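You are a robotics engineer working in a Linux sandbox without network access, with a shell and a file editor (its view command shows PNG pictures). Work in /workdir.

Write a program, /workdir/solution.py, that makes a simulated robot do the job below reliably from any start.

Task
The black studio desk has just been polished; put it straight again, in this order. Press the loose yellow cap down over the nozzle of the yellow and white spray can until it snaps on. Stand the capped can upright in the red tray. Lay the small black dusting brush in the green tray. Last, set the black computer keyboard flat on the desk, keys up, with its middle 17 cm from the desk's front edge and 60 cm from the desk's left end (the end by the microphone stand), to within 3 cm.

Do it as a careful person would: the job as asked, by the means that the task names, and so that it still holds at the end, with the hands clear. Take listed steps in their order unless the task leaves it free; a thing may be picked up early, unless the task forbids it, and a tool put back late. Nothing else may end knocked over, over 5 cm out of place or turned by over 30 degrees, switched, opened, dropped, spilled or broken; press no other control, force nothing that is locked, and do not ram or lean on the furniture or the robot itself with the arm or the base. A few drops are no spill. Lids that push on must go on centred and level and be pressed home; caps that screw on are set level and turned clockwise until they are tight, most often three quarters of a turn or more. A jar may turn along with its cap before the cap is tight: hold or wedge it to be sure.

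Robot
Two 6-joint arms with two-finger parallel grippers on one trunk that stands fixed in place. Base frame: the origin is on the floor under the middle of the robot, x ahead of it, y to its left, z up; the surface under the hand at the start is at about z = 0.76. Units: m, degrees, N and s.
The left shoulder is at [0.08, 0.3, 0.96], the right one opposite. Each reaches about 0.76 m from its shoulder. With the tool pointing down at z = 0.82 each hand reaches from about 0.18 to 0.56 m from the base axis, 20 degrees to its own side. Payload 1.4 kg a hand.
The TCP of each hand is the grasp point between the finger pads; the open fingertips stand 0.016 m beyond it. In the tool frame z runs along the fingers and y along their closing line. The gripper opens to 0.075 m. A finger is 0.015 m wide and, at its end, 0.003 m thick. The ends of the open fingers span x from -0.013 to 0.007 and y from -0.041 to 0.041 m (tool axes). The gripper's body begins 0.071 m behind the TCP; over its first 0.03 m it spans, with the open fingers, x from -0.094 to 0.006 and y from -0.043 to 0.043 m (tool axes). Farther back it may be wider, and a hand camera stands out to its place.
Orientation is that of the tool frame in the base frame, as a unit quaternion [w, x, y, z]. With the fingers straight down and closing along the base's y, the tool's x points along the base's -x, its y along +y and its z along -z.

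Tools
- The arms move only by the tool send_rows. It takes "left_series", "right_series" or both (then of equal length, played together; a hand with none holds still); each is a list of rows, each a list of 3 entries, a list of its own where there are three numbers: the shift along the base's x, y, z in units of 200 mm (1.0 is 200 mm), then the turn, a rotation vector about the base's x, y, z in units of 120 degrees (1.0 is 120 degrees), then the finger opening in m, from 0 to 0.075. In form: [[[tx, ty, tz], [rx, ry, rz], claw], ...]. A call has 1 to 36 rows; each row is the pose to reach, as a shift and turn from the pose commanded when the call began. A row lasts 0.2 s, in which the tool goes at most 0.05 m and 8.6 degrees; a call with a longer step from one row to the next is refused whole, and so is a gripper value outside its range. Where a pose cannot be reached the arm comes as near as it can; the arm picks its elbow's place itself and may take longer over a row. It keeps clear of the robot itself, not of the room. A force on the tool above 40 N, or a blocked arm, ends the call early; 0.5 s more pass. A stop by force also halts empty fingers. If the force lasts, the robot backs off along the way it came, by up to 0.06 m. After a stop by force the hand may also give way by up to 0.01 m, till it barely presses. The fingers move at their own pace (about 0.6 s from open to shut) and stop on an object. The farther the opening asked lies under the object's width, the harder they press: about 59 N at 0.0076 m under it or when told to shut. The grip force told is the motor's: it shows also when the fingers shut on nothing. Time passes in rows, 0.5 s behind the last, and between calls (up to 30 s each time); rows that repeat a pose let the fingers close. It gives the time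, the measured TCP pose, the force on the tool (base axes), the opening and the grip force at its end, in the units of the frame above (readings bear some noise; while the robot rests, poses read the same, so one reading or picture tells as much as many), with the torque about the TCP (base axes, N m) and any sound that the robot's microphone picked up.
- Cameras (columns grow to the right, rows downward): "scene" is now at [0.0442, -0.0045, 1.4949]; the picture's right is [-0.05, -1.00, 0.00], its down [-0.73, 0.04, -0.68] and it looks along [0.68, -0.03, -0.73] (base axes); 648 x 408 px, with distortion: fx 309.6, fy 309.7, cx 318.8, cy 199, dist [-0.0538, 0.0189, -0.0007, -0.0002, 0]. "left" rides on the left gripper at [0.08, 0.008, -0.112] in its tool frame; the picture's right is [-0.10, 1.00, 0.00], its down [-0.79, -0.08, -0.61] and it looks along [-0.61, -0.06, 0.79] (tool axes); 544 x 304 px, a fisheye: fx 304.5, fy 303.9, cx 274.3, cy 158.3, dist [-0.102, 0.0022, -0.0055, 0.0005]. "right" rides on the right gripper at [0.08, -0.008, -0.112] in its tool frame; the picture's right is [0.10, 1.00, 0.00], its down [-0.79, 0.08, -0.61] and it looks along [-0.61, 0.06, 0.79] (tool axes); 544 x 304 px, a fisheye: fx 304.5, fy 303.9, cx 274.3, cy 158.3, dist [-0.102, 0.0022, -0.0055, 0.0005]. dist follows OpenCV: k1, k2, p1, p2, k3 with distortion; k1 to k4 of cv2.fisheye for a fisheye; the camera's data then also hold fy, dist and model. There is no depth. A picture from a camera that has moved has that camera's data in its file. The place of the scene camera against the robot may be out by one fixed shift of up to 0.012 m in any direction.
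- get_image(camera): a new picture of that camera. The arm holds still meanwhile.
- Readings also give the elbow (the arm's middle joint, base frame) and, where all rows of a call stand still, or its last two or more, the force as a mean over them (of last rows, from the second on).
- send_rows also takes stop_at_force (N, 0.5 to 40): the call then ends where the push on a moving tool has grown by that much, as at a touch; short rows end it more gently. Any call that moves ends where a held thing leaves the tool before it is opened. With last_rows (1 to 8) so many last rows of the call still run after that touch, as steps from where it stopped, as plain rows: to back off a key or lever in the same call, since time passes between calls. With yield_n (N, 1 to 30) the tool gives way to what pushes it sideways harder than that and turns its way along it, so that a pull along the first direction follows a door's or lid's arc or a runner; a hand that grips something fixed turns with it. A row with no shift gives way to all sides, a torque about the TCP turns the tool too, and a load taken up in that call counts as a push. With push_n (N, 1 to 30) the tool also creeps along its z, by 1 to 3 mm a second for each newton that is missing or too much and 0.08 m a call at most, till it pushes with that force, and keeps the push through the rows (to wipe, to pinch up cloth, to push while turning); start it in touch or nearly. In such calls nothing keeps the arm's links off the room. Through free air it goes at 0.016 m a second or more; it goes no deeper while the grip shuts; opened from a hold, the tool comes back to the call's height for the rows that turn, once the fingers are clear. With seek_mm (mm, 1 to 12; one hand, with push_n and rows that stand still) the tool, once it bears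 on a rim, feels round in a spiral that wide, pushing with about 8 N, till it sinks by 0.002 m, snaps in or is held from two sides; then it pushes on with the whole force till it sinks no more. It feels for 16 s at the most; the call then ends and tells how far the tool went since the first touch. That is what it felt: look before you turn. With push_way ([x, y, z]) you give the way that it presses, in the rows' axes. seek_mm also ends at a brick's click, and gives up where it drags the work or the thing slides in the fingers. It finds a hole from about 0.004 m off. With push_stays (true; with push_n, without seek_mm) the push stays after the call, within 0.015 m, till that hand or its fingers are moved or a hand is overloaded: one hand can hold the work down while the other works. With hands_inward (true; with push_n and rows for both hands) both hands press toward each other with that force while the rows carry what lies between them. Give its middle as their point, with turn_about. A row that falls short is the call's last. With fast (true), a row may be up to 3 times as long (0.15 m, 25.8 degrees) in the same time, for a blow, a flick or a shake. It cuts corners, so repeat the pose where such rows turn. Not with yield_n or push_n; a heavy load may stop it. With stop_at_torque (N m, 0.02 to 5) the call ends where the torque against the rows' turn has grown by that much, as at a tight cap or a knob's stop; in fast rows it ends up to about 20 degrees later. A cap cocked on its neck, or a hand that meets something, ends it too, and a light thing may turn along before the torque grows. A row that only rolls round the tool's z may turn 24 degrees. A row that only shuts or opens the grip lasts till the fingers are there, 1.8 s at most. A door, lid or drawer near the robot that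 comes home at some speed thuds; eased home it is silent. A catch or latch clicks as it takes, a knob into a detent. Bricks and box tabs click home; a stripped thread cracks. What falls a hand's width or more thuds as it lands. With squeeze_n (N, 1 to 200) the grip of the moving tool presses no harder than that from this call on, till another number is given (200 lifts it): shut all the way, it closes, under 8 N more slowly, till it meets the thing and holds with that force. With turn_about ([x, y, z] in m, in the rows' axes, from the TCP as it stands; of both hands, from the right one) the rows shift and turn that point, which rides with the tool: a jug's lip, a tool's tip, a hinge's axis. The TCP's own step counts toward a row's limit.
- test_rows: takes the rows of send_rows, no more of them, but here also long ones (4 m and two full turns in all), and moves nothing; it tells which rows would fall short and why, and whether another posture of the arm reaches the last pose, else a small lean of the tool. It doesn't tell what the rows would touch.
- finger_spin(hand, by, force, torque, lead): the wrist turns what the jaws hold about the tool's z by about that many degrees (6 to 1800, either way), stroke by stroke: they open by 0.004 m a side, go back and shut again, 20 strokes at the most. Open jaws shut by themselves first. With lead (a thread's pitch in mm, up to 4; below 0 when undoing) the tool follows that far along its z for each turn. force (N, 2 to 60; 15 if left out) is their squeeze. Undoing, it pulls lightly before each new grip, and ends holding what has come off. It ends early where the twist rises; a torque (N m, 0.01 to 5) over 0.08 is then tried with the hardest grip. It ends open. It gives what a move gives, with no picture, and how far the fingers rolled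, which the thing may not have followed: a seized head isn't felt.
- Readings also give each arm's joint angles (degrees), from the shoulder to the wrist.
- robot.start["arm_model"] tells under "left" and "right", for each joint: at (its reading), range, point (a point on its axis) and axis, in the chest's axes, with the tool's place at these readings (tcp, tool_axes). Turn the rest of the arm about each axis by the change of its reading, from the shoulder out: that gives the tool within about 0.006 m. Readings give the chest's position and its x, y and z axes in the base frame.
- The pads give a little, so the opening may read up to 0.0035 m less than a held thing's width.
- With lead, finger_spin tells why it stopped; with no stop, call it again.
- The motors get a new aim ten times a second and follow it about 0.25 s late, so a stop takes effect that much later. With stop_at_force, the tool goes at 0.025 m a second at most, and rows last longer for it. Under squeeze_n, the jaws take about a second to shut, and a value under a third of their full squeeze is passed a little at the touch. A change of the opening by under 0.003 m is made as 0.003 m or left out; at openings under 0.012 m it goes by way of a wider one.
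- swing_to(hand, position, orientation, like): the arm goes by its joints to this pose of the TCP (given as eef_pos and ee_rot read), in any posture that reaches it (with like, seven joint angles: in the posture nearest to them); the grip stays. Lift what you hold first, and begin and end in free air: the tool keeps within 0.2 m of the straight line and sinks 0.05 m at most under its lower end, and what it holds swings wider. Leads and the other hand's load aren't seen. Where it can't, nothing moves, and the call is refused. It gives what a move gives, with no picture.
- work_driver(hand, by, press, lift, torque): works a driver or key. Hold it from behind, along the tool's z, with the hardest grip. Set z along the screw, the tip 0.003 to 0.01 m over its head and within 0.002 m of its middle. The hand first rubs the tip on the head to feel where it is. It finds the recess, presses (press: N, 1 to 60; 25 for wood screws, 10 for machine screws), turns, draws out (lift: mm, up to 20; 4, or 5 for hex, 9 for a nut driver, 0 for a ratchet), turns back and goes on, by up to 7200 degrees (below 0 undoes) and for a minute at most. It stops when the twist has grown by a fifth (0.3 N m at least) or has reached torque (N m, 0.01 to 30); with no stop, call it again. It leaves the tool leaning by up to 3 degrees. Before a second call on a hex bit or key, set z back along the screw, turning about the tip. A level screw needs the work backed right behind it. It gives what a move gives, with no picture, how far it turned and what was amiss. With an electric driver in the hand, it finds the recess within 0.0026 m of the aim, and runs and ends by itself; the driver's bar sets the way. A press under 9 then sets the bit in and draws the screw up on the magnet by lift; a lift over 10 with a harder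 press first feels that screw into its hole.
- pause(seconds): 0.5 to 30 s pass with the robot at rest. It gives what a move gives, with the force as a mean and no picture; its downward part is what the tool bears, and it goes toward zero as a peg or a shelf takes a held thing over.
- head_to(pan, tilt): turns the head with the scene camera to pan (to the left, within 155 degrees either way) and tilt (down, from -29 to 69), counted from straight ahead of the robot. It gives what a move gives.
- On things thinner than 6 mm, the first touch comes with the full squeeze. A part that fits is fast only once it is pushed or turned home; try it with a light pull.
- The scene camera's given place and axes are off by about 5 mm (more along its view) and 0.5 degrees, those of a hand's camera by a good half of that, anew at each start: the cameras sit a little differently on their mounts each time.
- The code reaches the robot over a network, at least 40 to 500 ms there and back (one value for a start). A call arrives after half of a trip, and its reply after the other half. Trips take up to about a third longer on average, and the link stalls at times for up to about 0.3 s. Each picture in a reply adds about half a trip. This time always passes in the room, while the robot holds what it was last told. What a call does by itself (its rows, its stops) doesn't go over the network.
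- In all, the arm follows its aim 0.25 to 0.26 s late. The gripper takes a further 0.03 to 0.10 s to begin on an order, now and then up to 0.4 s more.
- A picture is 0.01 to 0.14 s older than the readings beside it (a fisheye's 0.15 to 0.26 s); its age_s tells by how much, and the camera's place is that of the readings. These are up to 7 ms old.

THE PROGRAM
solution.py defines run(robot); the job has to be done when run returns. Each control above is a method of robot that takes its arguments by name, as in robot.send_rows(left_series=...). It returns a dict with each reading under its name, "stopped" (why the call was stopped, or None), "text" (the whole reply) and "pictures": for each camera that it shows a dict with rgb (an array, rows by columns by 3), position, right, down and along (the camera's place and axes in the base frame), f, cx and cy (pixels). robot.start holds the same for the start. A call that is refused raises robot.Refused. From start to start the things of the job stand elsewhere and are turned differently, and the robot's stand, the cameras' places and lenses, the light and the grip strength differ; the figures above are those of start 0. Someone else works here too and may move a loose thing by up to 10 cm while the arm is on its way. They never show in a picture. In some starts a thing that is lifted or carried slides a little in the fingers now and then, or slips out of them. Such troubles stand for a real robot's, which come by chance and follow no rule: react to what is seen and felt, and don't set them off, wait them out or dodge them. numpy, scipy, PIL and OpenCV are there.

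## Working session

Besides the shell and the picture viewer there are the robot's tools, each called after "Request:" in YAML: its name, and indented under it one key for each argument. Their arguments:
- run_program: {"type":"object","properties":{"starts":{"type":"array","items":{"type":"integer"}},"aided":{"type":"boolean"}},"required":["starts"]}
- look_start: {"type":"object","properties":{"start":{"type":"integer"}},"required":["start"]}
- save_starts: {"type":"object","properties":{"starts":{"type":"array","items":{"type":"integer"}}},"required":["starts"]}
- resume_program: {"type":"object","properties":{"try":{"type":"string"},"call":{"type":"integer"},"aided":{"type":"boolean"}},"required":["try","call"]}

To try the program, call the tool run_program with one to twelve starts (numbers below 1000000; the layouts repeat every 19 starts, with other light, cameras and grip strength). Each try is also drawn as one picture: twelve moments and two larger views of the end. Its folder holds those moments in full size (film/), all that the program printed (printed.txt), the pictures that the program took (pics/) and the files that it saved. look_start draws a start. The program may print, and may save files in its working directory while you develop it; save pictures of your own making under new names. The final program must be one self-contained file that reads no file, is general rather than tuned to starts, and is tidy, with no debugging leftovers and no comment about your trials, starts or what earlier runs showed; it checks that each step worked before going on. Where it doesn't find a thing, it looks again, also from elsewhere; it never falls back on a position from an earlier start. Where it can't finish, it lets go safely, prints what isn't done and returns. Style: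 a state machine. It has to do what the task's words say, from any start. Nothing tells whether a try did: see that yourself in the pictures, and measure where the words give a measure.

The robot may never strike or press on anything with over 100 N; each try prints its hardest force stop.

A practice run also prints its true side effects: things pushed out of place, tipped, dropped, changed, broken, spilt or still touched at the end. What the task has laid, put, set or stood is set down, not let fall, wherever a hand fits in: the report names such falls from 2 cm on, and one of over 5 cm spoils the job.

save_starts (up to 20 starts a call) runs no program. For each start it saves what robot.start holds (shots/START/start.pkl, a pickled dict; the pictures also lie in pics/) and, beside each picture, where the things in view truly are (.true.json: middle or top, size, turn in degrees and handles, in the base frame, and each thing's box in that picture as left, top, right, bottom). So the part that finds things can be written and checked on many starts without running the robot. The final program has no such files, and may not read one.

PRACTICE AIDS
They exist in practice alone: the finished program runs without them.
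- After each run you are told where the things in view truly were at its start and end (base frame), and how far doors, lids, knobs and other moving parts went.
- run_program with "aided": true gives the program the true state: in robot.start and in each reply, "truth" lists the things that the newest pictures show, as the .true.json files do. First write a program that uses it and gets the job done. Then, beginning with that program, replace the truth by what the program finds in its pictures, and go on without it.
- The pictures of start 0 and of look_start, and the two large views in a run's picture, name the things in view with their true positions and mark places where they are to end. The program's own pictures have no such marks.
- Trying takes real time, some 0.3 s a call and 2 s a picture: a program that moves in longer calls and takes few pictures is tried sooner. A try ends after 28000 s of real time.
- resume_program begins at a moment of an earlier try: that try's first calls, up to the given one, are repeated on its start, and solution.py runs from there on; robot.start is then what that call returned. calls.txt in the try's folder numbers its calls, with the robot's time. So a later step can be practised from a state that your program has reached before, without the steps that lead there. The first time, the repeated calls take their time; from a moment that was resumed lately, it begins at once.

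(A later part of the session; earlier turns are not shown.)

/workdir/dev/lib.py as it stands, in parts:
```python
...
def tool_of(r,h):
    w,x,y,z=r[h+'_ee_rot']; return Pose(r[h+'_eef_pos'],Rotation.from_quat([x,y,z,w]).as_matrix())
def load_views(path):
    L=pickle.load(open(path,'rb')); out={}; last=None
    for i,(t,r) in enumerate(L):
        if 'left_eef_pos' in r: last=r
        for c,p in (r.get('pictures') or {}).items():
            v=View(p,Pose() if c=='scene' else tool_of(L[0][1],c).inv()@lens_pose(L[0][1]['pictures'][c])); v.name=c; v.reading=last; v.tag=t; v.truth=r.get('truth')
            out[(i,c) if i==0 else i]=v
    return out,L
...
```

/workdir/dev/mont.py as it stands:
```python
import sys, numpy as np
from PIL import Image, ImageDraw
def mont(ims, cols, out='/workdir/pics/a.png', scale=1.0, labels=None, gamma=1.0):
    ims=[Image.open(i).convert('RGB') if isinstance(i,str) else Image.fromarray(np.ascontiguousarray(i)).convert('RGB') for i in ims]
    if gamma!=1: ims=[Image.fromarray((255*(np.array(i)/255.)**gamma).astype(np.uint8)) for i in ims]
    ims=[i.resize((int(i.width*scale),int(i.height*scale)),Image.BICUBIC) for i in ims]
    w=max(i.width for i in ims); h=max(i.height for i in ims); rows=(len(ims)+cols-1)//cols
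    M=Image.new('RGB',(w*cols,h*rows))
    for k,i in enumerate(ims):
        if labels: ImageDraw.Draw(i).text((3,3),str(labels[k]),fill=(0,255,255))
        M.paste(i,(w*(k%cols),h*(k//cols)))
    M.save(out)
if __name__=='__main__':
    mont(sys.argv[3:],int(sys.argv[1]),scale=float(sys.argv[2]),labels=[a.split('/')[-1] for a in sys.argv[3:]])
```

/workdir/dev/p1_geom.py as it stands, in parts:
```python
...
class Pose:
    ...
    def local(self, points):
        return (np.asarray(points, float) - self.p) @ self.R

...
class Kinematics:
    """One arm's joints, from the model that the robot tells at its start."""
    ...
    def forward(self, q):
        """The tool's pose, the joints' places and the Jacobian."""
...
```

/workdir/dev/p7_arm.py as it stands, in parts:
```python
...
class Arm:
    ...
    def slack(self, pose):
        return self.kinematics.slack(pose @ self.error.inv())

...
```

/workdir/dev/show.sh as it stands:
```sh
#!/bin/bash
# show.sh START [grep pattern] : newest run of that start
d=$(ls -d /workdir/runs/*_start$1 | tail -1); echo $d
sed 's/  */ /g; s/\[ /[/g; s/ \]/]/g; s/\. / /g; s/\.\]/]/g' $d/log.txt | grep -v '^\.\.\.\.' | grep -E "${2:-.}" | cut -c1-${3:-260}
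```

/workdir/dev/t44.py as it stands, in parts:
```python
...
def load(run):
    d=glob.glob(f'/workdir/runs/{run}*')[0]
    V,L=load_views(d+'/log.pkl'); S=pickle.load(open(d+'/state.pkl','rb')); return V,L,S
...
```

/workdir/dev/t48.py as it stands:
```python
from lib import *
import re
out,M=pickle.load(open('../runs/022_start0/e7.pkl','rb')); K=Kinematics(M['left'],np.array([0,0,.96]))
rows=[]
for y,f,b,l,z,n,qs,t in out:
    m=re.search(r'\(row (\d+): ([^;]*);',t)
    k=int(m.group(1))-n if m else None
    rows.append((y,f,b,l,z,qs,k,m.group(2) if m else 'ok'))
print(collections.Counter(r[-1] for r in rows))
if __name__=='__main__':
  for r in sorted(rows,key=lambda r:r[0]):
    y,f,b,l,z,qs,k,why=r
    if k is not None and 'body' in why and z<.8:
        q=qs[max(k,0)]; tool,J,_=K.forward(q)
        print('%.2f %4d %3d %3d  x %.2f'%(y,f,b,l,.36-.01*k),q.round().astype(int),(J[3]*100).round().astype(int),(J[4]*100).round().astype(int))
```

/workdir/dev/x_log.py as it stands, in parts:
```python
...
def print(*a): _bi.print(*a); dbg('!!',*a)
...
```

```bash
cd /workdir/dev; ./show.sh 54 '.' 330 | sed -n '35,42p'; ./show.sh 36 '.' 260 | awk '/== take_brush/{exit} {print}' | grep -E '^( L| S|==)' | tail -22; ls /workdir/runs/027_start36/film; cat rp.py | head -30
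```

```text
== survey 46 t 49.7
 46 r [280 -243 939] miss [0 0 0 0 0 0] w75.0 right hand out of reach, approached as far as the arm can: row 1 (row 1: the arm would meet the robot's body; short by 0.01 m and 0.0 degrees)
!! survey: the right arm stopped: out of reach
== back_off 47 t 50.6
== survey 47 t 50.6
 47 r [280 -243 939] miss [0 0 0 0 0 0] w75.0 right hand out of reach, approached as far as the arm can: row 1 (row 1: the arm would meet the robot's body; short by 0.012 m and 0.0 degrees)
!! survey: the right arm stopped: out of reach
== back_off 48 t 51.6
 S {'cap': (456, -50, 172), 'red tray': (590, -181, -89), 'brush': (492, -172, -85), 'desk': (343, 853, 0), 'keyboard': (467, 353, 0), 'can': (404, -235, 172), 'green tray': (542, -300, 0)} off [0.0511 -0.0987] spare -0.1792 -0.1433
== take_cap 58 t 80.7
 L 62 err [-11.2 2 -3.5 -0.8 -3.8 -0.8] cap [456 -51 760] 1.0/1.0 red [590 -179 760] 0.0/1.0 can? [403 -235 760] 0.9/0.0 gre? [541 -300 760] 0.0/0.8 
 L 66 err [-11.4 3.5 -3.6 -0.9 -3.8 -1.1] cap [456 -51 760] 0.0/1.0 red [591 -179 760] 1.0/1.0 can? [403 -234 760] 1.0/0.0 
 L 69 err [-11.3 3.5 -4 -1 -3.7 -1] cap [456 -51 760] 0.0/1.0 red [591 -179 760] 0.5/1.0 can? [403 -234 760] 1.0/0.0 
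 L 73 err [-10.7 2.5 -2.8 -0.6 -3.9 -1] cap [451 -55 797] 0.0/1.0 tilt 0.3 red [590 -179 760] 0.0/1.0 can? [403 -234 760] 1.0/0.0 inhand [24.8 -1.1 20]
== bring_cap 74 t 101.5
 L 77 err [-10.8 0.4 -4.1 -0.8 -3.8 -0.7] cap [340 -248 969] 1.0/1.0 tilt 1.9 red [590 -180 760] 0.9/1.0 bru [492 -172 760] 1.0/0.9 can [402 -232 760] 1.0/1.0 gre [541 -300 760] 1.0/1.0 inhand [25.2 -1.2 19.6]
 L 80 err [-11.6 0.6 -3.1 -0.6 -3.7 -0.6] cap [403 -232 969] 1.0/1.0 tilt 0.4 red [590 -181 760] 1.0/0.0 bru [492 -172 760] 1.0/0.0 can [402 -232 760] 1.0/0.0 gre [541 -300 760] 0.9/1.0 inhand [25.3 -1.2 19.4]
== seat_cap 82 t 113.0
 L 83 err [-12.1 0.6 -4.1 -0.9 -3.4 -1] cap [402 -230 940] 1.0/1.0 tilt 0.4 red [590 -181 760] 1.0/0.0 bru [492 -172 760] 1.0/0.8 can [402 -231 760] 1.0/0.9 gre [540 -301 760] 1.0/1.0 inhand [25 -1.2 20.1]
 L 87 err [-11.1 1.3 -5.1 -1.1 -3.9 -0.7] cap [400 -231 926] 0.5/1.0 tilt 1.2 red [590 -181 760] 1.0/0.0 bru [493 -172 760] 1.0/0.8 can [402 -231 760] 1.0/1.0 gre [540 -301 760] 1.0/1.0 inhand [24.9 -1.1 19.8]
== press_cap 88 t 117.1
 L 99 err [-12.2 1.6 -4.6 -0.8 -3.5 -0.8] cap [399 -232 926] 0.5/1.0 tilt 0.5 red [590 -181 760] 1.0/0.0 bru [493 -172 760] 1.0/0.7 can [402 -231 760] 1.0/1.0 gre [540 -301 760] 1.0/1.0 inhand [25 -1.2 18.8]
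== lift_can 100 t 131.4
 L 103 err [-12.6 0.9 -6.2 -1.2 -3.2 -0.6] red [590 -181 760] 1.0/0.0 bru [493 -172 760] 1.0/0.8 can [401 -230 775] 1.0/1.0 tilt 0.5 gre [540 -300 760] 1.0/0.8 inhand [130.7 -1.3 146.1]
== stand_can 105 t 138.3
 L 108 err [-11.4 0.8 -5.9 -0.4 -2.8 -1.2] red [590 -181 760] 1.0/0.0 bru [493 -172 760] 1.0/0.0 can [588 -184 806] 1.0/1.0 tilt 0.9 gre [540 -300 760] 1.0/0.0 inhand [130 -1.7 146.1]
 L 111 err [-12 0.3 -5.7 -0.5 -2.7 -1.1] red [590 -180 760] 1.0/0.0 bru [493 -172 760] 1.0/0.0 can [588 -182 795] 1.0/1.0 tilt 0.4 gre [540 -300 760] 1.0/0.0 inhand [130.2 -1.7 146]
 L 115 err [-12 0.7 -5.7 -0.3 -2.6 -1.3] red [590 -180 760] 1.0/0.0 bru [493 -172 760] 1.0/0.0 can [589 -181 791] 1.0/1.0 tilt 0.1 gre [540 -300 760] 1.0/0.0 inhand [129.5 -1.4 146.4]
== survey 122 t 159.2
 S {'desk': (343, 852, 0), 'keyboard': (467, 353, 0), 'can': (599, -182, 158), 'red tray': (588, -181, -89), 'green tray': (540, -301, 0), 'brush': (493, -171, -85)} off [0.051 -0.0989] spare -0.0029 -0.1446
00_0s.png
01_54s.png
02_95s.png
03_169s.png
04_237s.png
05_276s.png
06_312s.png
07_353s.png
08_374s.png
09_398s.png
10_418s.png
11_442s.png
# usage: rp.py RUN idx idx ... : draws the scene and hand views of the looks that end at these log indices
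from lib import *
run=sys.argv[1]; d=glob.glob(f'/workdir/runs/{run}*')[0]
V,L=load_views(d+'/log.pkl'); S=pickle.load(open(d+'/state.pkl','rb'))
SH={'Can':Can(),'CappedCan':CappedCan(),'Cap':Cap(),'Brush':Brush(),'Keyboard':Keyboard(),'Desk':Desk()}
def things_of(st):
    return {n:Thing(SH[k] if k!='Tray' else Tray(0.092,0.072,'red') if n[0]=='r' else Tray(0.112,0.072,'green'),Pose(p,R)) for n,(k,p,R) in st[3].items()}
def views_of(st):
    i=st[0]; idx=[k for k in V if not isinstance(k,tuple) and k<=i][-len(st[2]):]
    vs=[V[k] for k in idx]
    for v,(p,R) in zip(vs,st[2]):
        v.pose=Pose(p,R); mask_robot(v,L)
    return vs
if __name__=='__main__':
    ims=[]
    for a in sys.argv[2:]:
        only=a[-1] if a[-1] in 'sh' else None
        st=[s for s in S if s[0]==int(a.rstrip('sh'))][0]; T=things_of(st); vs=views_of(st)
        for v in vs:
            if only and (only=='s')!=(v.name=='scene'): continue
            th=[t for n,t in T.items() if n not in ('desk','keyboard')]
            if v.name=='scene':
                c=v.project(T['desk'].pose.apply([0.2,-1.0,0.06])); 
                x0=int(np.clip(c[0]-136,0,648-272)); y0=int(np.clip(c[1]-76,0,408-152))
                ims.append(draw(v,th,S=3,crop=(x0,y0,x0+272,y0+152),mask=True))
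            else: ims.append(draw(v,th,S=1.5,mask=True))
    n=len(ims); cols=2 if n>1 else 1
    h=max(i.shape[0] for i in ims); w=max(i.shape[1] for i in ims)
    out=np.zeros((h*((n+cols-1)//cols),w*cols,3),np.uint8)
    for k,i in enumerate(ims): out[k//cols*h:k//cols*h+i.shape[0],k%cols*w:k%cols*w+i.shape[1]]=i
```

```bash
cd /workdir/dev; python - <<'P'
from lib import *
V,L=load_views('/workdir/runs/027_start36/log.pkl')
print([k for k in V if not isinstance(k,tuple) and 125<k<170])
for i in (130,134,138,140,147):
    r=L[i][1]; t=tool_of(r,'right'); print(i,t.p,'z',t.R[:,2],'x',t.R[:,0],r['right_joint angles'],r['right_elbow'])
ims=[V[k].rgb.astype(np.uint8) for k in (131,148)]
mont([i[40:330,250:648] for i in ims],2,gamma=.7,scale=1.3)
P
```

```text
[127, 131, 132, 142, 144, 148, 149, 161, 163, 167, 168]
130 [ 0.4994 -0.2299  0.8125] z [-0.0298  0.457  -0.889 ] x [ 0.0451 -0.8878 -0.458 ] [4.2, 45.4, 0.0, 79.5, 54.8, 62.7, -88.7] [0.267, -0.2851, 1.1449]
134 [ 0.5102 -0.1795  0.8175] z [ 0.0078  0.4731 -0.881 ] x [ 0.1083 -0.8762 -0.4696] [10.2, 45.2, 0.0, 78.9, 49.9, 62.3, -84.3] [0.2639, -0.2628, 1.146]
138 [ 0.5175 -0.1743  0.8141] z [ 0.029   0.478  -0.8779] x [ 0.121  -0.8735 -0.4716] [10.7, 45.9, 0.0, 78.7, 47.8, 62.3, -83.9] [0.266, -0.261, 1.144]
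140 [ 0.3058 -0.4315  0.9684] z [-0.1409  0.1122 -0.9836] x [-0.8522  0.492   0.1782] [-29.2, 20.5, 0.0, 85.6, 84.1, 88.4, 0.8] [0.1579, -0.3549, 1.2069]
147 [ 0.4932 -0.1221  0.8104] z [ 0.0786 -0.4519 -0.8886] x [-0.0668  0.887  -0.457 ] [26.8, 56.1, 0.0, 60.6, 72.0, 116.0, 113.9] [0.273, -0.1921, 1.1071]
```

View /workdir/pics/a.png

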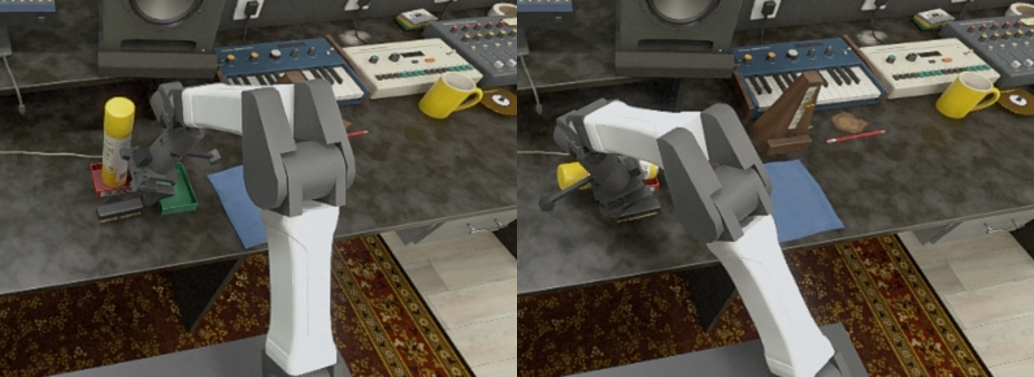

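```bash
cd /workdir/dev; cat > t56.py <<'P'
from lib import *
L=pickle.load(open('/workdir/runs/027_start54/log.pkl','rb')); st=L[0][1]
K=Kinematics(st['arm_model']['right'],np.array(st['chest position']))
print(K.tool.local(K.points)); print(K.axes@K.tool.R); print(K.rest)
for i in (37,43,45,46,47):
    r=L[i][1]; q=np.array(r['right_joint angles'])[K.keep]; print(i,q,K.forward(q)[1][1:5].round(3).tolist(),K.slack(tool_of(r,'right')))
print([ (i,c) for i,(c,r) in enumerate(L)][40:52])
P
python t56.py; ls /workdir/runs/*/e7.pkl; cat t50.py | head -30
```

```text
[[ 0.3374  0.0031 -0.0352]
 [ 0.3173  0.0026 -0.0761]
 [ 0.1981 -0.0003 -0.3116]
 [-0.044  -0.0007 -0.2404]
 [-0.0834 -0.0002 -0.1663]
 [-0.044   0.     -0.1311]]
[[-0.0008 -0.0103 -0.9999]
 [-0.0047  0.9999 -0.0103]
 [-0.0047  0.9999 -0.0103]
 [-0.0047  0.9999 -0.0103]
 [ 1.      0.0047 -0.    ]
 [ 0.     -0.      1.    ]]
[-0.23 26.83 93.29 59.83 90.59 -0.27]
37 [ 18.1 -29.2 144.8  24.8  95.1   1.5] [[0.079, -0.294, 0.96], [-0.044, -0.334, 1.19], [0.191, -0.257, 1.139], [0.265, -0.233, 1.107]] 23.32115939304134
43 [ 17.3 -28.4 151.4  17.4  94.7   0.5] [[0.079, -0.294, 0.96], [-0.041, -0.332, 1.192], [0.186, -0.261, 1.109], [0.26, -0.238, 1.077]] 16.677306044768073
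45 [ 18.2 -40.7 148.1  30.7  95.1   1.1] [[0.079, -0.294, 0.96], [-0.085, -0.348, 1.16], [0.154, -0.269, 1.144], [0.229, -0.244, 1.115]] 19.968368175044418
46 [ 18.2 -40.7 148.1  30.7  95.1   1.1] [[0.079, -0.294, 0.96], [-0.085, -0.348, 1.16], [0.154, -0.269, 1.144], [0.229, -0.244, 1.115]] 19.999697710159438
47 [ 18.2 -40.7 148.   30.7  95.1   1.1] [[0.079, -0.294, 0.96], [-0.085, -0.348, 1.16], [0.154, -0.269, 1.144], [0.229, -0.244, 1.116]] 19.931989489397324
[(40, 'send_rows'), (41, 'send_rows'), (42, 'send_rows'), (43, 'send_rows'), (44, 'send_rows'), (45, 'send_rows'), (46, 'send_rows'), (47, 'send_rows'), (48, 'send_rows'), (49, 'send_rows'), (50, 'send_rows'), (51, 'send_rows')]
/workdir/runs/022_start0/e7.pkl
from t48 import *
from scipy.optimize import minimize
S=hand_skin(0.0)
D=[]
for y,f,b,l,z,qs,k,why in rows:
    if k is not None and k>0: D.append((1,y,f,b,l,K.forward(qs[k])[0].apply(S),K.forward(qs[k-1])[0].apply(S)))
    elif k is None: D.append((0,y,f,b,l,None,K.forward(qs[-1])[0].apply(S)))
def dist(P,p):
    d=P-p[:3]; return (np.linalg.norm(np.maximum(d,0),axis=1)+np.minimum(d.max(1),0)).min()-p[3]
def cost(p):
    c=0
    for h,y,f,b,l,A,F in D:
        c+=np.log1p((min(dist(F,p),0)/.01)**2)
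        if h: c+=np.log1p((max(dist(A,p),0)/.01)**2)
    return c
r=minimize(cost,[.14,.40,.87,0.015],method='Nelder-Mead',options=dict(maxfev=300)); p=r.x; print(p,r.fun)
a=np.array([dist(A,p) for h,*_,A,F in D if h]); f=np.array([dist(F,p) for h,*_,A,F in D])
print('first blocked',np.percentile(a,[0,5,25,50,75,90,95,100])*1000); print('last free',np.percentile(f,[0,5,25,50,75,95])*1000)
for h,y,fa,b,l,A,F in D:
    if h and dist(A,p)>.015: print('%.2f'%y,fa,b,l,round(dist(A,p)*1000),A[:,0].min().round(3))
```

```bash
cd /workdir/dev; ls; wc -l p*.py x_*.py; cat build.sh; ls ../runs | tail -20
```

```text
base.py
build.sh
e1.py
e2.py
e3.py
e4.py
e5.py
e6.py
e7.py
e8.py
e9.py
ed.py
lib.py
mont.py
mv.py
old_p8.py
old_p8b.py
p1_geom.py
p2_vision.py
p3_shapes.py
p4_find.py
p5_body.py
p6_room.py
p7_arm.py
p8_job.py
rp.py
show.sh
sm.sh
t1.py
t10.py
t11.py
t12.py
t13.py
t14.py
t15.py
t16.py
t17.py
t18.py
t19.py
t2.py
t20.py
t21.py
t22.py
t23.py
t24.py
t3.py
t30.py
t31.py
t32.py
t33.py
t34.py
t35.py
t36.py
t37.py
t4.py
t40.py
t41.py
t42.py
t43.py
t44.py
t45.py
t46.py
t47.py
t48.py
t49.py
t5.py
t50.py
t51.py
t52.py
t53.py
t54.py
t55.py
t56.py
t6.py
t7.py
t8.py
t9.py
x_arm.py
x_dbg.py
x_log.py
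x_tmp.py
  166 p1_geom.py
  307 p2_vision.py
  218 p3_shapes.py
   60 p4_find.py
   35 p5_body.py
   82 p6_room.py
  243 p7_arm.py
  686 p8_job.py
   53 x_arm.py
   28 x_dbg.py
   28 x_log.py
    2 x_tmp.py
 1908 total
#!/bin/bash
cd /workdir/dev; cat p1_geom.py p2_vision.py p3_shapes.py p4_find.py p5_body.py p6_room.py p7_arm.py "$@" > ../solution.py; python -m py_compile ../solution.py
023_start37
024_start25
025_start4
025_start42
025_start43
025_start5
025_start8
026_start4
026_start42
026_start43
026_start5
026_start8
027_start22
027_start30
027_start34
027_start36
027_start40
027_start44
027_start48
027_start54
```

```bash
cd /workdir/dev; cat p1_geom.py p5_body.py p6_room.py
```

```text
import collections
import contextlib
import functools
import itertools

import cv2
import numpy as np
from scipy.spatial.transform import Rotation

DESK_Z = 0.76
UP = np.array([0.0, 0.0, 1.0])


# ---------------------------------------------------------------- geometry

def unit(v):
    v = np.asarray(v, float)
    return v / (np.linalg.norm(v, axis=-1, keepdims=True) + 1e-12)


def turn(vector):
    """Rotation matrix of a rotation vector in radians."""
    return cv2.Rodrigues(np.asarray(vector, float))[0]


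def turn_vector(matrix):
    return Rotation.from_matrix(matrix).as_rotvec()


def about_z(degrees):
    return turn(UP * np.radians(degrees))


def turn_onto(a, b):
    """Shortest rotation that takes direction a to direction b."""
    a, b = unit(a), unit(b)
    axis = np.cross(a, b)
    return turn(unit(axis) * np.arctan2(np.linalg.norm(axis), a @ b))


def wrap(degrees, period=360.0):
    return (degrees + period / 2) % period - period / 2


def heading(v):
    return float(np.degrees(np.arctan2(v[1], v[0])))


def level(degrees):
    """Horizontal unit vector with this heading."""
    return about_z(degrees)[:, 0]


def tool_axes(yaw, pitch=0.0):
    """Fingers down, then swung up by pitch toward the heading yaw."""
    return about_z(yaw) @ turn([0.0, -np.radians(pitch), 0.0]) @ np.diag([-1.0, 1.0, -1.0])


class Pose:
    """A rigid placement: position p and axes R."""

    def __init__(self, p=(0, 0, 0), R=None):
        self.p = np.array(p, float)
        self.R = np.eye(3) if R is None else np.array(R, float)

    def __matmul__(self, other):
        return Pose(self.p + self.R @ other.p, self.R @ other.R)

    def inv(self):
        return Pose(-self.R.T @ self.p, self.R.T)

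    def apply(self, points):
        return np.asarray(points, float) @ self.R.T + self.p

    def local(self, points):
        return (np.asarray(points, float) - self.p) @ self.R

    def shifted(self, by):
        return Pose(self.p + by, self.R)

    def nudged(self, delta):
        """Shifted by delta[:3] and turned by delta[3:] about its own origin, in base axes."""
        return Pose(self.p + delta[:3], turn(delta[3:]) @ self.R)

    def minus(self, other):
        return np.r_[self.p - other.p, turn_vector(self.R @ other.R.T)]

    @property
    def yaw(self):
        return heading(self.R[:, 0])

    @property
    def tilt(self):
        return float(np.degrees(np.arccos(np.clip(self.R[2, 2], -1, 1))))


def on_desk(x, y, yaw=0.0):
    return Pose([x, y, DESK_Z], about_z(yaw))


def block(x, y, z):
    """Corners of the box with these coordinate ranges."""
    return np.array([[a, b, c] for a in x for b in y for c in z], float)


def skin(corners, spacing=0.012):
    """Points all over the faces of a solid with a box's eight corners."""
    corners = corners.reshape(2, 2, 2, 3)
    counts = [int(np.linalg.norm(np.diff(corners, axis=k), axis=-1).max() / spacing) + 2 for k in range(3)]
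    a, b, c = [np.linspace([1, 0], [0, 1], n) for n in counts]
    outer = np.ones(counts, bool)
    outer[1:-1, 1:-1, 1:-1] = False
    return np.einsum("ia,jb,kc,abcd->ijkd", a, b, c, corners)[outer]


def lathe(profile, count=48):
    """Surface points of a solid of revolution, from (radius, height) pairs."""
    angle = np.linspace(0, 2 * np.pi, count, endpoint=False)
    return np.concatenate([np.c_[r * np.cos(angle), r * np.sin(angle), np.full(count, z)]
                           for r, z in profile])


class Kinematics:
    """One arm's joints, from the model that the robot tells at its start."""

    def __init__(self, model, chest):
        keep = np.linalg.norm(model["axis"], axis=1) > 0.5
        self.keep = keep
        self.rest = np.array(model["at"])[keep]
        self.range = np.array(model["range"])[keep]
        self.points = np.array(model["point"])[keep] + chest
        self.axes = unit(np.array(model["axis"])[keep])
        self.tool = Pose(np.array(model["tcp"]) + chest,
                         Rotation.from_matrix(np.array(model["tool_axes"]).T).as_matrix())

    def forward(self, q):
        """The tool's pose, the joints' places and the Jacobian."""
        link, points, axes = Pose(), [], []
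        for point, axis, angle in zip(self.points, self.axes, np.radians(q - self.rest)):
            points.append(link.apply(point))
            axes.append(link.R @ axis)
            R = turn(axis * angle)
            link = link @ Pose(point - R @ point, R)
        tool, points, axes = link @ self.tool, np.array(points), np.array(axes)
        return tool, points, np.vstack([np.cross(axes, tool.p - points).T, axes.T])

    def inverse(self, goal, q=None):
        """Joint angles that reach the pose, or None."""
        q = self.rest.copy() if q is None else np.array(q, float)
        weight = np.array([1, 1, 1, 0.2, 0.2, 0.2])
        for _ in range(40):
            tool, _, jacobian = self.forward(q)
            error = goal.minus(tool) * weight
            if np.linalg.norm(error) < 5e-4:
                return q
            jacobian = jacobian * weight[:, None]
            step = np.degrees(np.linalg.solve(jacobian.T @ jacobian + 1e-4 * np.eye(6), jacobian.T @ error))
            q = np.clip(q + step * min(1.0, 25 / (np.abs(step).max() + 1e-9)), *self.range.T)
        return None

    def slack(self, goal):
        """Degrees that the tightest joint has left at the pose; negative if out of reach."""
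        q = self.inverse(goal)
        if q is None:
            return -1.0
        return float(min((q - self.range[:, 0]).min(), (self.range[:, 1] - q).min(), (q[2] - 12) / 2, 168 - q[2]))


# ---------------------------------------------------------------- the robot's own shape

FINGER = [(0.016, -0.013, 0.003), (-0.012, -0.026, 0.008), (-0.031, -0.046, 0.014),
          (-0.050, -0.094, 0.023), (-0.071, -0.094, 0.025)]  # sections: z, least x, thickness
PALM = block((-0.094, 0.009), (-0.045, 0.045), (-0.101, -0.061))
WRIST = block((-0.075, -0.013), (-0.031, 0.031), (-0.21, -0.101))
WRIST_MOTOR = block((-0.135, -0.075), (-0.031, 0.031), (-0.21, -0.145))
WRIST_HINGE = block((-0.08, -0.008), (-0.045, 0.045), (-0.28, -0.21))
BRACKET = block((-0.013, 0.07), (-0.014, 0.014), (-0.136, -0.118))
HAND_CAMERA = block((0.066, 0.102), (-0.024, 0.024), (-0.138, -0.1))


def finger_solids(opening):
    sections = [block((x, 0.007), (opening / 2, opening / 2 + thick), (z,)) for z, x, thick in FINGER]
    return [np.vstack(pair) * [1, side, 1] for side in (-1, 1) for pair in zip(sections, sections[1:])]


def hand_solids(opening):
    return finger_solids(opening) + [PALM, WRIST, WRIST_MOTOR, WRIST_HINGE, BRACKET, HAND_CAMERA]


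@functools.lru_cache(maxsize=None)
def hand_skin(opening):
    return np.vstack([skin(solid) for solid in hand_solids(opening)])


def link_solids(joints):
    """Hulls round an arm's links, from the places of its joints."""
    ball = lathe([(0.035, -0.055), (0.065, 0.0), (0.035, 0.055)], 8)
    lifted = [0.6 * joints[2] + 0.4 * joints[3] + 0.045 * UP + ball]
    return ([np.vstack([a + ball, b + ball]) for a, b in zip(joints[:2], joints[1:3])]
            + [np.vstack([joints[2] + ball, joints[3] + 0.75 * ball] + lifted),
               np.vstack([joints[3] + 0.7 * ball, joints[4] + 0.7 * ball])])


# ---------------------------------------------------------------- what is known of the room

EQUIPMENT = [Shape(block((0.39, 0.9), (-2.0, 0.3), (0, 0.8))),  # in the desk's frame: the shelf,
             Shape(block((0.22, 0.9), (-2.0, -1.35), (0, 0.21))),  # the instruments on the right,
             Shape(block((-0.1, 0.9), (0.03, 0.5), (-0.7, 0.8)))]  # the microphone stand
STAND = Shape(block((-0.3, 0.158), (-0.43, 0.43), (0, 0.857)))  # what the robot keeps free round its stand


class Trouble(Exception):
    """A step did not go as it should."""


class Room:
    """The desk and the job's things, by name, where the pictures last showed them."""

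    def __init__(self):
        self.things = {}

    def __getitem__(self, name):
        if name not in self.things:
            raise Trouble(f"the {name} is not to be seen")
        return self.things[name]

    def __contains__(self, name):
        return name in self.things

    @property
    def small(self):
        return [name for name in self.things if name not in ("desk", "keyboard")]

    def find(self, name, shape, views, middle, reach, turn_range=90.0):
        """Searches the pictures, less the other things, for an upright shape within reach and
        turn_range of the pose `middle`. What is not found is forgotten."""
        self.things.pop(name, None)
        yaws, matches = middle.yaw + np.arange(-turn_range, turn_range, shape.yaw_step), []
        beside_trays = shape.is_black and middle.p[2] < DESK_Z + Tray.floor / 2
        for view in views:
            mask = view.free.copy()
            for other in self.things.values():
                for part in other.shape.parts if beside_trays or not isinstance(other.shape, Tray) else ():
                    view.paint_hull(mask, other.pose.apply(part), 0, 1)
            matches.append(search(view, shape, mask, middle.p, reach, yaws))
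        best = max(matches, key=lambda match: match.merit)
        if best.merit >= shape.sure:
            self.things[name] = Thing(shape, best.pose)
        return name in self

    def line_up(self, view):
        """Brings a hand's picture of unknown error roughly onto the coloured things."""
        coloured = [Thing(thing.shape, thing.pose) for thing in self.things.values() if not thing.shape.is_black]
        fit([view], coloured, reaches=(0.045, 0.032, 0.022, 0.015, 0.01, 0.006))

    def refine(self, views, names, held=None, loose=0.0015):
        """Fits the cameras and the named things to the pictures."""
        for name in names:
            thing = self[name]
            yaw = 0.0 if thing.shape.is_round else min(4.0, np.degrees(0.7 * loose / thing.shape.reach))
            thing.prior, thing.seen = thing.pose, {}
            thing.spread = spread(*thing.shape.play, yaw) if name == held else spread(loose, 0.0, 0.0, yaw)
        fit(views, [self[name] for name in names], [thing for name, thing in self.things.items() if name not in names])

    def shows(self, name, views):
        """Whether the pictures of the last fit show the thing where it is thought to be."""
        thing = self[name]
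        return any(thing.in_sight(view) > 0.25 and thing.support(view) > (0.7 if thing.shape.is_black else 0.6)
                   for view in views)

    def lacks(self, name, views):
        """Whether they show its place plainly, and empty."""
        thing = self[name]
        return not self.shows(name, views) and any(thing.in_sight(view) > 0.8 and thing.support(view) < 0.4
                                                   for view in views)

    def clearance(self, points, ignore=()):
        """How far the points keep from the job's things, the desk's equipment and the robot's stand."""
        nearest = STAND.distance(points).min()
        for name, thing in self.things.items():
            for shape in () if name in ignore else EQUIPMENT if name == "desk" else [thing.shape]:
                nearest = min(nearest, shape.distance(thing.pose.local(points)).min())
        return float(nearest)
```

```bash
cd /workdir/dev; cat p7_arm.py x_log.py x_dbg.py
```

```text
# ---------------------------------------------------------------- the robot

STIFFNESS = np.array([80.0, 80.0, 80.0, 10.0, 10.0, 10.0])  # of the joints, N m per radian
FRICTION = np.array([0.1, 0.48, 0.33, 0.2, 0.14, 0.15])  # degrees by which the joints trail, as a first guess
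MOST_DRIFT = np.array([1.5, 3.0, 3.0, 3.0, 2.0, 2.0])  # degrees that may be made up for in free air
OPEN = 0.075


class Link:
    """The robot's controls and its newest readings."""

    def __init__(self, robot):
        self.robot = robot
        self.readings = robot.start
        self.heard_snap = False

    def call(self, control, **arguments):
        try:
            reply = getattr(self.robot, control)(**arguments)
        except self.robot.Refused as refusal:
            raise Trouble(f"{control} was refused: {refusal}") from refusal
        if "left_eef_pos" in reply:
            self.readings = reply
        self.heard_snap |= any(row.startswith("heard") and "snap" in row for row in reply["text"].splitlines())
        return reply

    def picture(self, camera):
        return self.call("get_image", camera=camera)["pictures"][camera]


class Arm:
    """One arm. Poses are true ones: `error` leads from the tool as read to the tool as seen.
    The joints are soft, so commands lead the wanted angles by `drift`, by the friction in each
    joint's `way`, and by what it takes to exert `force`."""

    def __init__(self, link, side):
        start = link.readings
        self.link, self.side = link, side
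        self.kinematics = Kinematics(start["arm_model"][side], np.array(start["chest position"]))
        self.base = self.kinematics.points[0] * [1, 1, 0]
        self.mount = self.reading.inv() @ lens_pose(start["pictures"][side])
        self.error, self.usual_error = Pose(), None
        self.command = self.aim = self.reading
        self.claw = OPEN
        self.drift, self.way, self.force = np.zeros(6), np.zeros(6), np.zeros(3)
        self.friction = FRICTION.copy()

    def read(self, name):
        return self.link.readings[f"{self.side}_{name}"]

    @property
    def reading(self):
        w, x, y, z = self.read("ee_rot")
        return Pose(self.read("eef_pos"), Rotation.from_quat([x, y, z, w]).as_matrix())

    @property
    def pose(self):
        return self.reading @ self.error

    @property
    def joints(self):
        return np.array(self.read("joint angles"))[self.kinematics.keep]

    @property
    def width(self):
        return self.read("grip_width")

    def solve(self, pose, near=None):
        return self.kinematics.inverse(pose @ self.error.inv(), near)

    def slack(self, pose):
        return self.kinematics.slack(pose @ self.error.inv())

    def raised(self, pose, z, drawn_in=0.0):
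        """The pose at no less than this height, drawn toward the arm's base till it is in reach."""
        pose, inward = pose.shifted(max(z - pose.p[2], 0.0) * UP), -level(self.bearing(pose.p))
        spare = max(np.hypot(*(pose.p - self.base)[:2]) - 0.26, 0.0)
        for shift in np.arange(min(drawn_in, spare), spare, 0.015):
            if self.slack(pose.shifted(shift * inward)) > 2:
                return pose.shifted(shift * inward)
        return pose.shifted(spare * inward)

    def polar(self, bearing, radius, z, pitch=0.0):
        return Pose(self.base + radius * level(bearing) + z * UP, tool_axes(bearing, pitch))

    def bearing(self, point):
        return heading(point - self.base)

    def sweep(self, start, goal, step=7.0):
        """Poses on the way between two poses that is straight in the joints; None if there is none."""
        a, b = self.solve(start), self.solve(goal)
        if a is None or b is None:
            return None
        count = int(np.abs(b - a).max() / step) + 1
        return [self.kinematics.forward(q)[0] @ self.error for q in np.linspace(a, b, count + 1)[1:-1]] + [goal]

    def give(self, jacobian, force):
        """The angles by which the joints give while the tool exerts this force."""
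        return np.degrees(jacobian[:3].T @ force / STIFFNESS)

    def commands(self, poses, force):
        """What to command so that the tool passes the poses while its force changes to `force`."""
        q, commands = self.joints, []
        for pose, exerted in zip(poses, np.linspace(self.force, force, len(poses) + 1)[1:]):
            wanted = self.solve(pose, q)
            if wanted is None:
                raise Trouble(f"the {self.side} arm cannot reach")
            self.way = np.where(np.abs(wanted - q) > 0.07, np.sign(wanted - q), self.way)
            q = wanted
            tool, _, jacobian = self.kinematics.forward(q)
            lead = self.drift + self.way * self.friction + self.give(jacobian, exerted)
            commands.append((pose @ self.error.inv()).nudged(self.kinematics.forward(q + lead)[0].minus(tool)))
        return commands

    def rows(self, commands):
        rows, spin = [], np.zeros(3)
        for command in commands:
            shift, nearest = np.split(command.minus(self.command), 2)
            other_way = nearest - 2 * np.pi * unit(nearest)
            spin = other_way if np.linalg.norm(other_way - spin) < np.linalg.norm(nearest - spin) else nearest
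            rows.append([(shift / 0.2).tolist(), (np.degrees(spin) / 120).tolist(), self.claw])
        return {self.side + "_series": rows}

    def can_follow(self, poses):
        """Asks the robot, which knows its own body, whether the poses are in reach."""
        poses = poses[::-(len(poses) // 36 + 1)][::-1]
        try:
            reply = self.link.call("test_rows", **self.rows([pose @ self.error.inv() for pose in poses]))
        except Trouble:
            return False
        return "fall short" not in reply["text"]

    def send(self, commands, **options):
        """Plays commands, in steps that a row can take."""
        steps = []
        for command in commands:
            steps += line(steps[-1] if steps else self.command, command, 0.048, 8.3)
        for first in range(0, len(steps), 36):
            batch = steps[first:first + 36]
            reply = self.link.call("send_rows", **self.rows(batch), **options)
            self.command = batch[-1]
            if reply["stopped"] or "out of reach" in reply["text"]:
                self.command, self.aim, self.drift, self.force = self.reading, self.pose, np.zeros(6), np.zeros(3)
                raise Trouble(f"the {self.side} arm stopped: {reply['stopped'] or 'out of reach'}")

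    def follow(self, poses, force=None, free=True):
        """Moves through the poses. In free air, what is missed at the end is made up for from then on."""
        force = self.force if force is None else np.array(force, float)
        way, joints = self.way, self.joints
        commands = self.commands(poses, force)
        self.aim, self.force = poses[-1], force
        self.send(commands + commands[-1:])
        if free:
            short = self.in_joints(self.missed)
            turned_back = (way * self.way < 0) & (np.abs(self.joints - joints).max() < 5)
            friction = np.clip(self.friction + 0.4 * short * self.way * turned_back, 0.5 * FRICTION, 1.7 * FRICTION)
            self.drift = np.clip(self.drift + 0.9 * short - (friction - self.friction) * self.way, -MOST_DRIFT, MOST_DRIFT)
            self.friction = friction

    @property
    def missed(self):
        return self.aim.minus(self.pose)

    def in_joints(self, delta):
        jacobian = self.kinematics.forward(self.joints)[2]
        return np.degrees(np.linalg.solve(jacobian.T @ jacobian + 1e-5 * np.eye(6), jacobian.T @ delta))

    def move(self, goal, step=0.025, **how):
        self.follow(line(self.aim, goal, step), **how)

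    def settle(self, goal, within=0.0015, step=0.02, force=None):
        """Moves to the goal in free air, and on until the readings show it there."""
        for _ in range(5):
            self.move(goal, step, force=force)
            if np.linalg.norm(self.missed * [1, 1, 0.6, 0.1, 0.1, 0.1]) < within:
                return
        if np.linalg.norm(self.missed[:3]) > 0.006:
            raise Trouble(f"the {self.side} hand is held up")

    def bear_on(self, way):
        """In touch with something: returns the force along `way` that would undo the present lag,
        and makes up for the part of the miss that this force does not explain."""
        jacobian = self.kinematics.forward(self.joints)[2]
        per_newton = jacobian @ np.radians(self.give(jacobian, way))
        lacking = (self.missed[:3] @ way) / (per_newton[:3] @ way)
        self.drift = self.drift + 0.6 * self.in_joints(self.missed - lacking * per_newton)
        return lacking

    def grip(self, opening, rows=5, **options):
        self.claw = opening
        self.send([self.command] * rows, **options)

    def view(self):
        """A picture of the hand's camera, placed by what is known of the hand's error."""
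        view = View(self.link.picture(self.side), self.mount)
        view.pose = view.told @ self.error
        view.prior = view.told @ (self.usual_error or Pose())
        view.spread = spread(0.004, 0.003, 1.2, 1.2) if self.usual_error else spread(0.005, 0.005, 4.0, 4.0)
        for solid in finger_solids(self.width) + [PALM]:
            view.paint_hull(view.free, view.pose.apply(solid), 0, 6)
        return view

    def learn(self, view):
        error = view.told.inv() @ view.pose
        self.aim, self.error = self.aim @ self.error.inv() @ error, error
        usual = self.usual_error or error
        self.usual_error = usual.nudged(0.25 * error.minus(usual))

    def solids(self):
        return ([self.pose.apply(solid) for solid in hand_solids(self.width)]
                + link_solids(self.kinematics.forward(self.joints)[1]))


class Head:
    """The scene camera. For each direction, `errors` lead from its pose as told to its pose as fitted."""

    def __init__(self, link, arms):
        self.link, self.arms = link, arms
        self.errors, self.direction = {}, None

    def view(self, direction):
        if direction != self.direction:
            self.link.call("head_to", pan=direction[0], tilt=direction[1])
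            self.direction = direction
        view = View(self.link.picture("scene"))
        view.pose = view.prior = view.told @ self.errors.get(direction, Pose())
        view.spread = spread(0.002, 0.002, 0.15, 0.15) if direction in self.errors else spread(0.012, 0.008, 0.7, 0.6)
        for arm in self.arms:
            for solid in arm.solids():
                view.paint_hull(view.free, solid, 0, 3)
        return view

    def learn(self, view):
        self.errors[self.direction] = view.told.inv() @ view.pose


def line(start, goal, step=0.025, turn_step=6.0):
    """Poses on the straight way from the start, which is left out, to the goal."""
    delta = goal.minus(start)
    count = int(max(np.linalg.norm(delta[:3]) / step, np.degrees(np.linalg.norm(delta[3:])) / turn_step)) + 1
    return [start.nudged(delta * k / count) for k in range(1, count + 1)]


import pickle as _pk, builtins as _bi, traceback as _tb
np.set_printoptions(precision=4, suppress=True, linewidth=200)
_out=open('log.txt','w')
def dbg(*a): _bi.print(*a,file=_out,flush=True)
def print(*a): _bi.print(*a); dbg('!!',*a)
def pr(d): return np.r_[d[:3]*1000,np.degrees(d[3:])].round(1)
LOG=[]
_call=Link.call
def _logged(self,control,**kw):
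    if not LOG: LOG.append(('start',self.robot.start))
    r=_call(self,control,**kw); LOG.append((control,r))
    if 'heard' in r['text'] or r.get('stopped'): dbg('   **',len(LOG)-1,r.get('stopped') or '',[l for l in r['text'].split('\n') if 'heard' in l])
    return r
Link.call=_logged
_follow=Arm.follow
MOVES=[]
def _f(self,poses,force=None,free=True):
    q0=self.joints
    try: return _follow(self,poses,force,free)
    finally:
        MOVES.append(dict(i=len(LOG)-1,side=self.side,free=free,n=len(poses),q0=q0,q=self.joints,lag=self.in_joints(self.command.minus(self.reading)),short=self.in_joints(self.missed),way=self.way,friction=self.friction,force=self.force,width=self.width))
        r=LOG[-1][1]
        extra=[l for l in r['text'].split('\n') if not l.startswith(('left_','right_','chest','head','time_s','stop')) and 'joints allow' not in l and 'heard' not in l]
        dbg(' ',len(LOG)-1,self.side[0],(self.pose.p*1000).round().astype(int),'miss',pr(self.missed),*(['F',self.force.round(1)] if self.force.any() else []),*(['ft',self.read('ft_force'),'lag',pr(np.r_[np.linalg.norm(self.command.minus(self.reading)[:3]),0,0,np.linalg.norm(self.command.minus(self.reading)[3:])])[[0,3]]] if np.linalg.norm(self.force)>3.5 else []),'w%.1f'%(self.width*1000),*extra)
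Arm.follow=_f
def save(): _pk.dump(LOG,open('log.pkl','wb')); _pk.dump(MOVES,open('moves.pkl','wb'))
_look=Job.look
STATE=[]
def _dump(self,views,tag):
    STATE.append((len(LOG)-1,tag,[(v.pose.p,v.pose.R) for v in views],{n:(type(t.shape).__name__,t.pose.p,t.pose.R) for n,t in self.room.things.items()}))
def _lk(self):
    views=_look(self); room=self.room; out=''
    for n in room.small:
        t=room[n]
        if max(t.in_sight(v) for v in views)<0.1 and n!=self.held: continue
        out+=f" {n[:3]}{'' if room.shows(n,views) else '!' if room.lacks(n,views) else '?'} {(t.pose.p*1000).round().astype(int)} {t.support(views[0]):.1f}/{t.support(views[1]):.1f}"+(f" tilt {t.pose.tilt:.1f}" if n==self.held else '')
    dbg('   L',len(LOG)-1,'err',pr(self.right.error.minus(Pose())),out,'inhand '+str((self.hold.pose.p*1000).round(1)) if self.held else '')
    _dump(self,views,'look'); return views
Job.look=_lk
def _wrap(name):
    f=getattr(Job,name)
    def g(self):
        dbg('==',name,len(LOG),'t',self.link.readings['time_s']); r=f(self)
        if name=='survey':
            dbg('   S',{n:(*(t.pose.p[:2]*1000).round().astype(int).tolist(),round(t.pose.yaw)) for n,t in self.room.things.items()},'off',self.keyboard_off()[:2] if 'keyboard' in self.room else None,'spare %.4f %.4f'%(self.spare_in('red tray','can'),self.spare_in('green tray','brush')))
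        return r
    setattr(Job,name,g)
for _n in 'survey fetch_can take_cap bring_cap seat_cap press_cap take_can lift_can stand_can take_brush lay_brush shift_keyboard back_off put_down finish give_up'.split(): _wrap(_n)
def run(robot):
    try: Job(robot).run()
    except Exception:
        dbg(_tb.format_exc()); raise
    finally:
        save(); _pk.dump(STATE,open('state.pkl','wb'))
```

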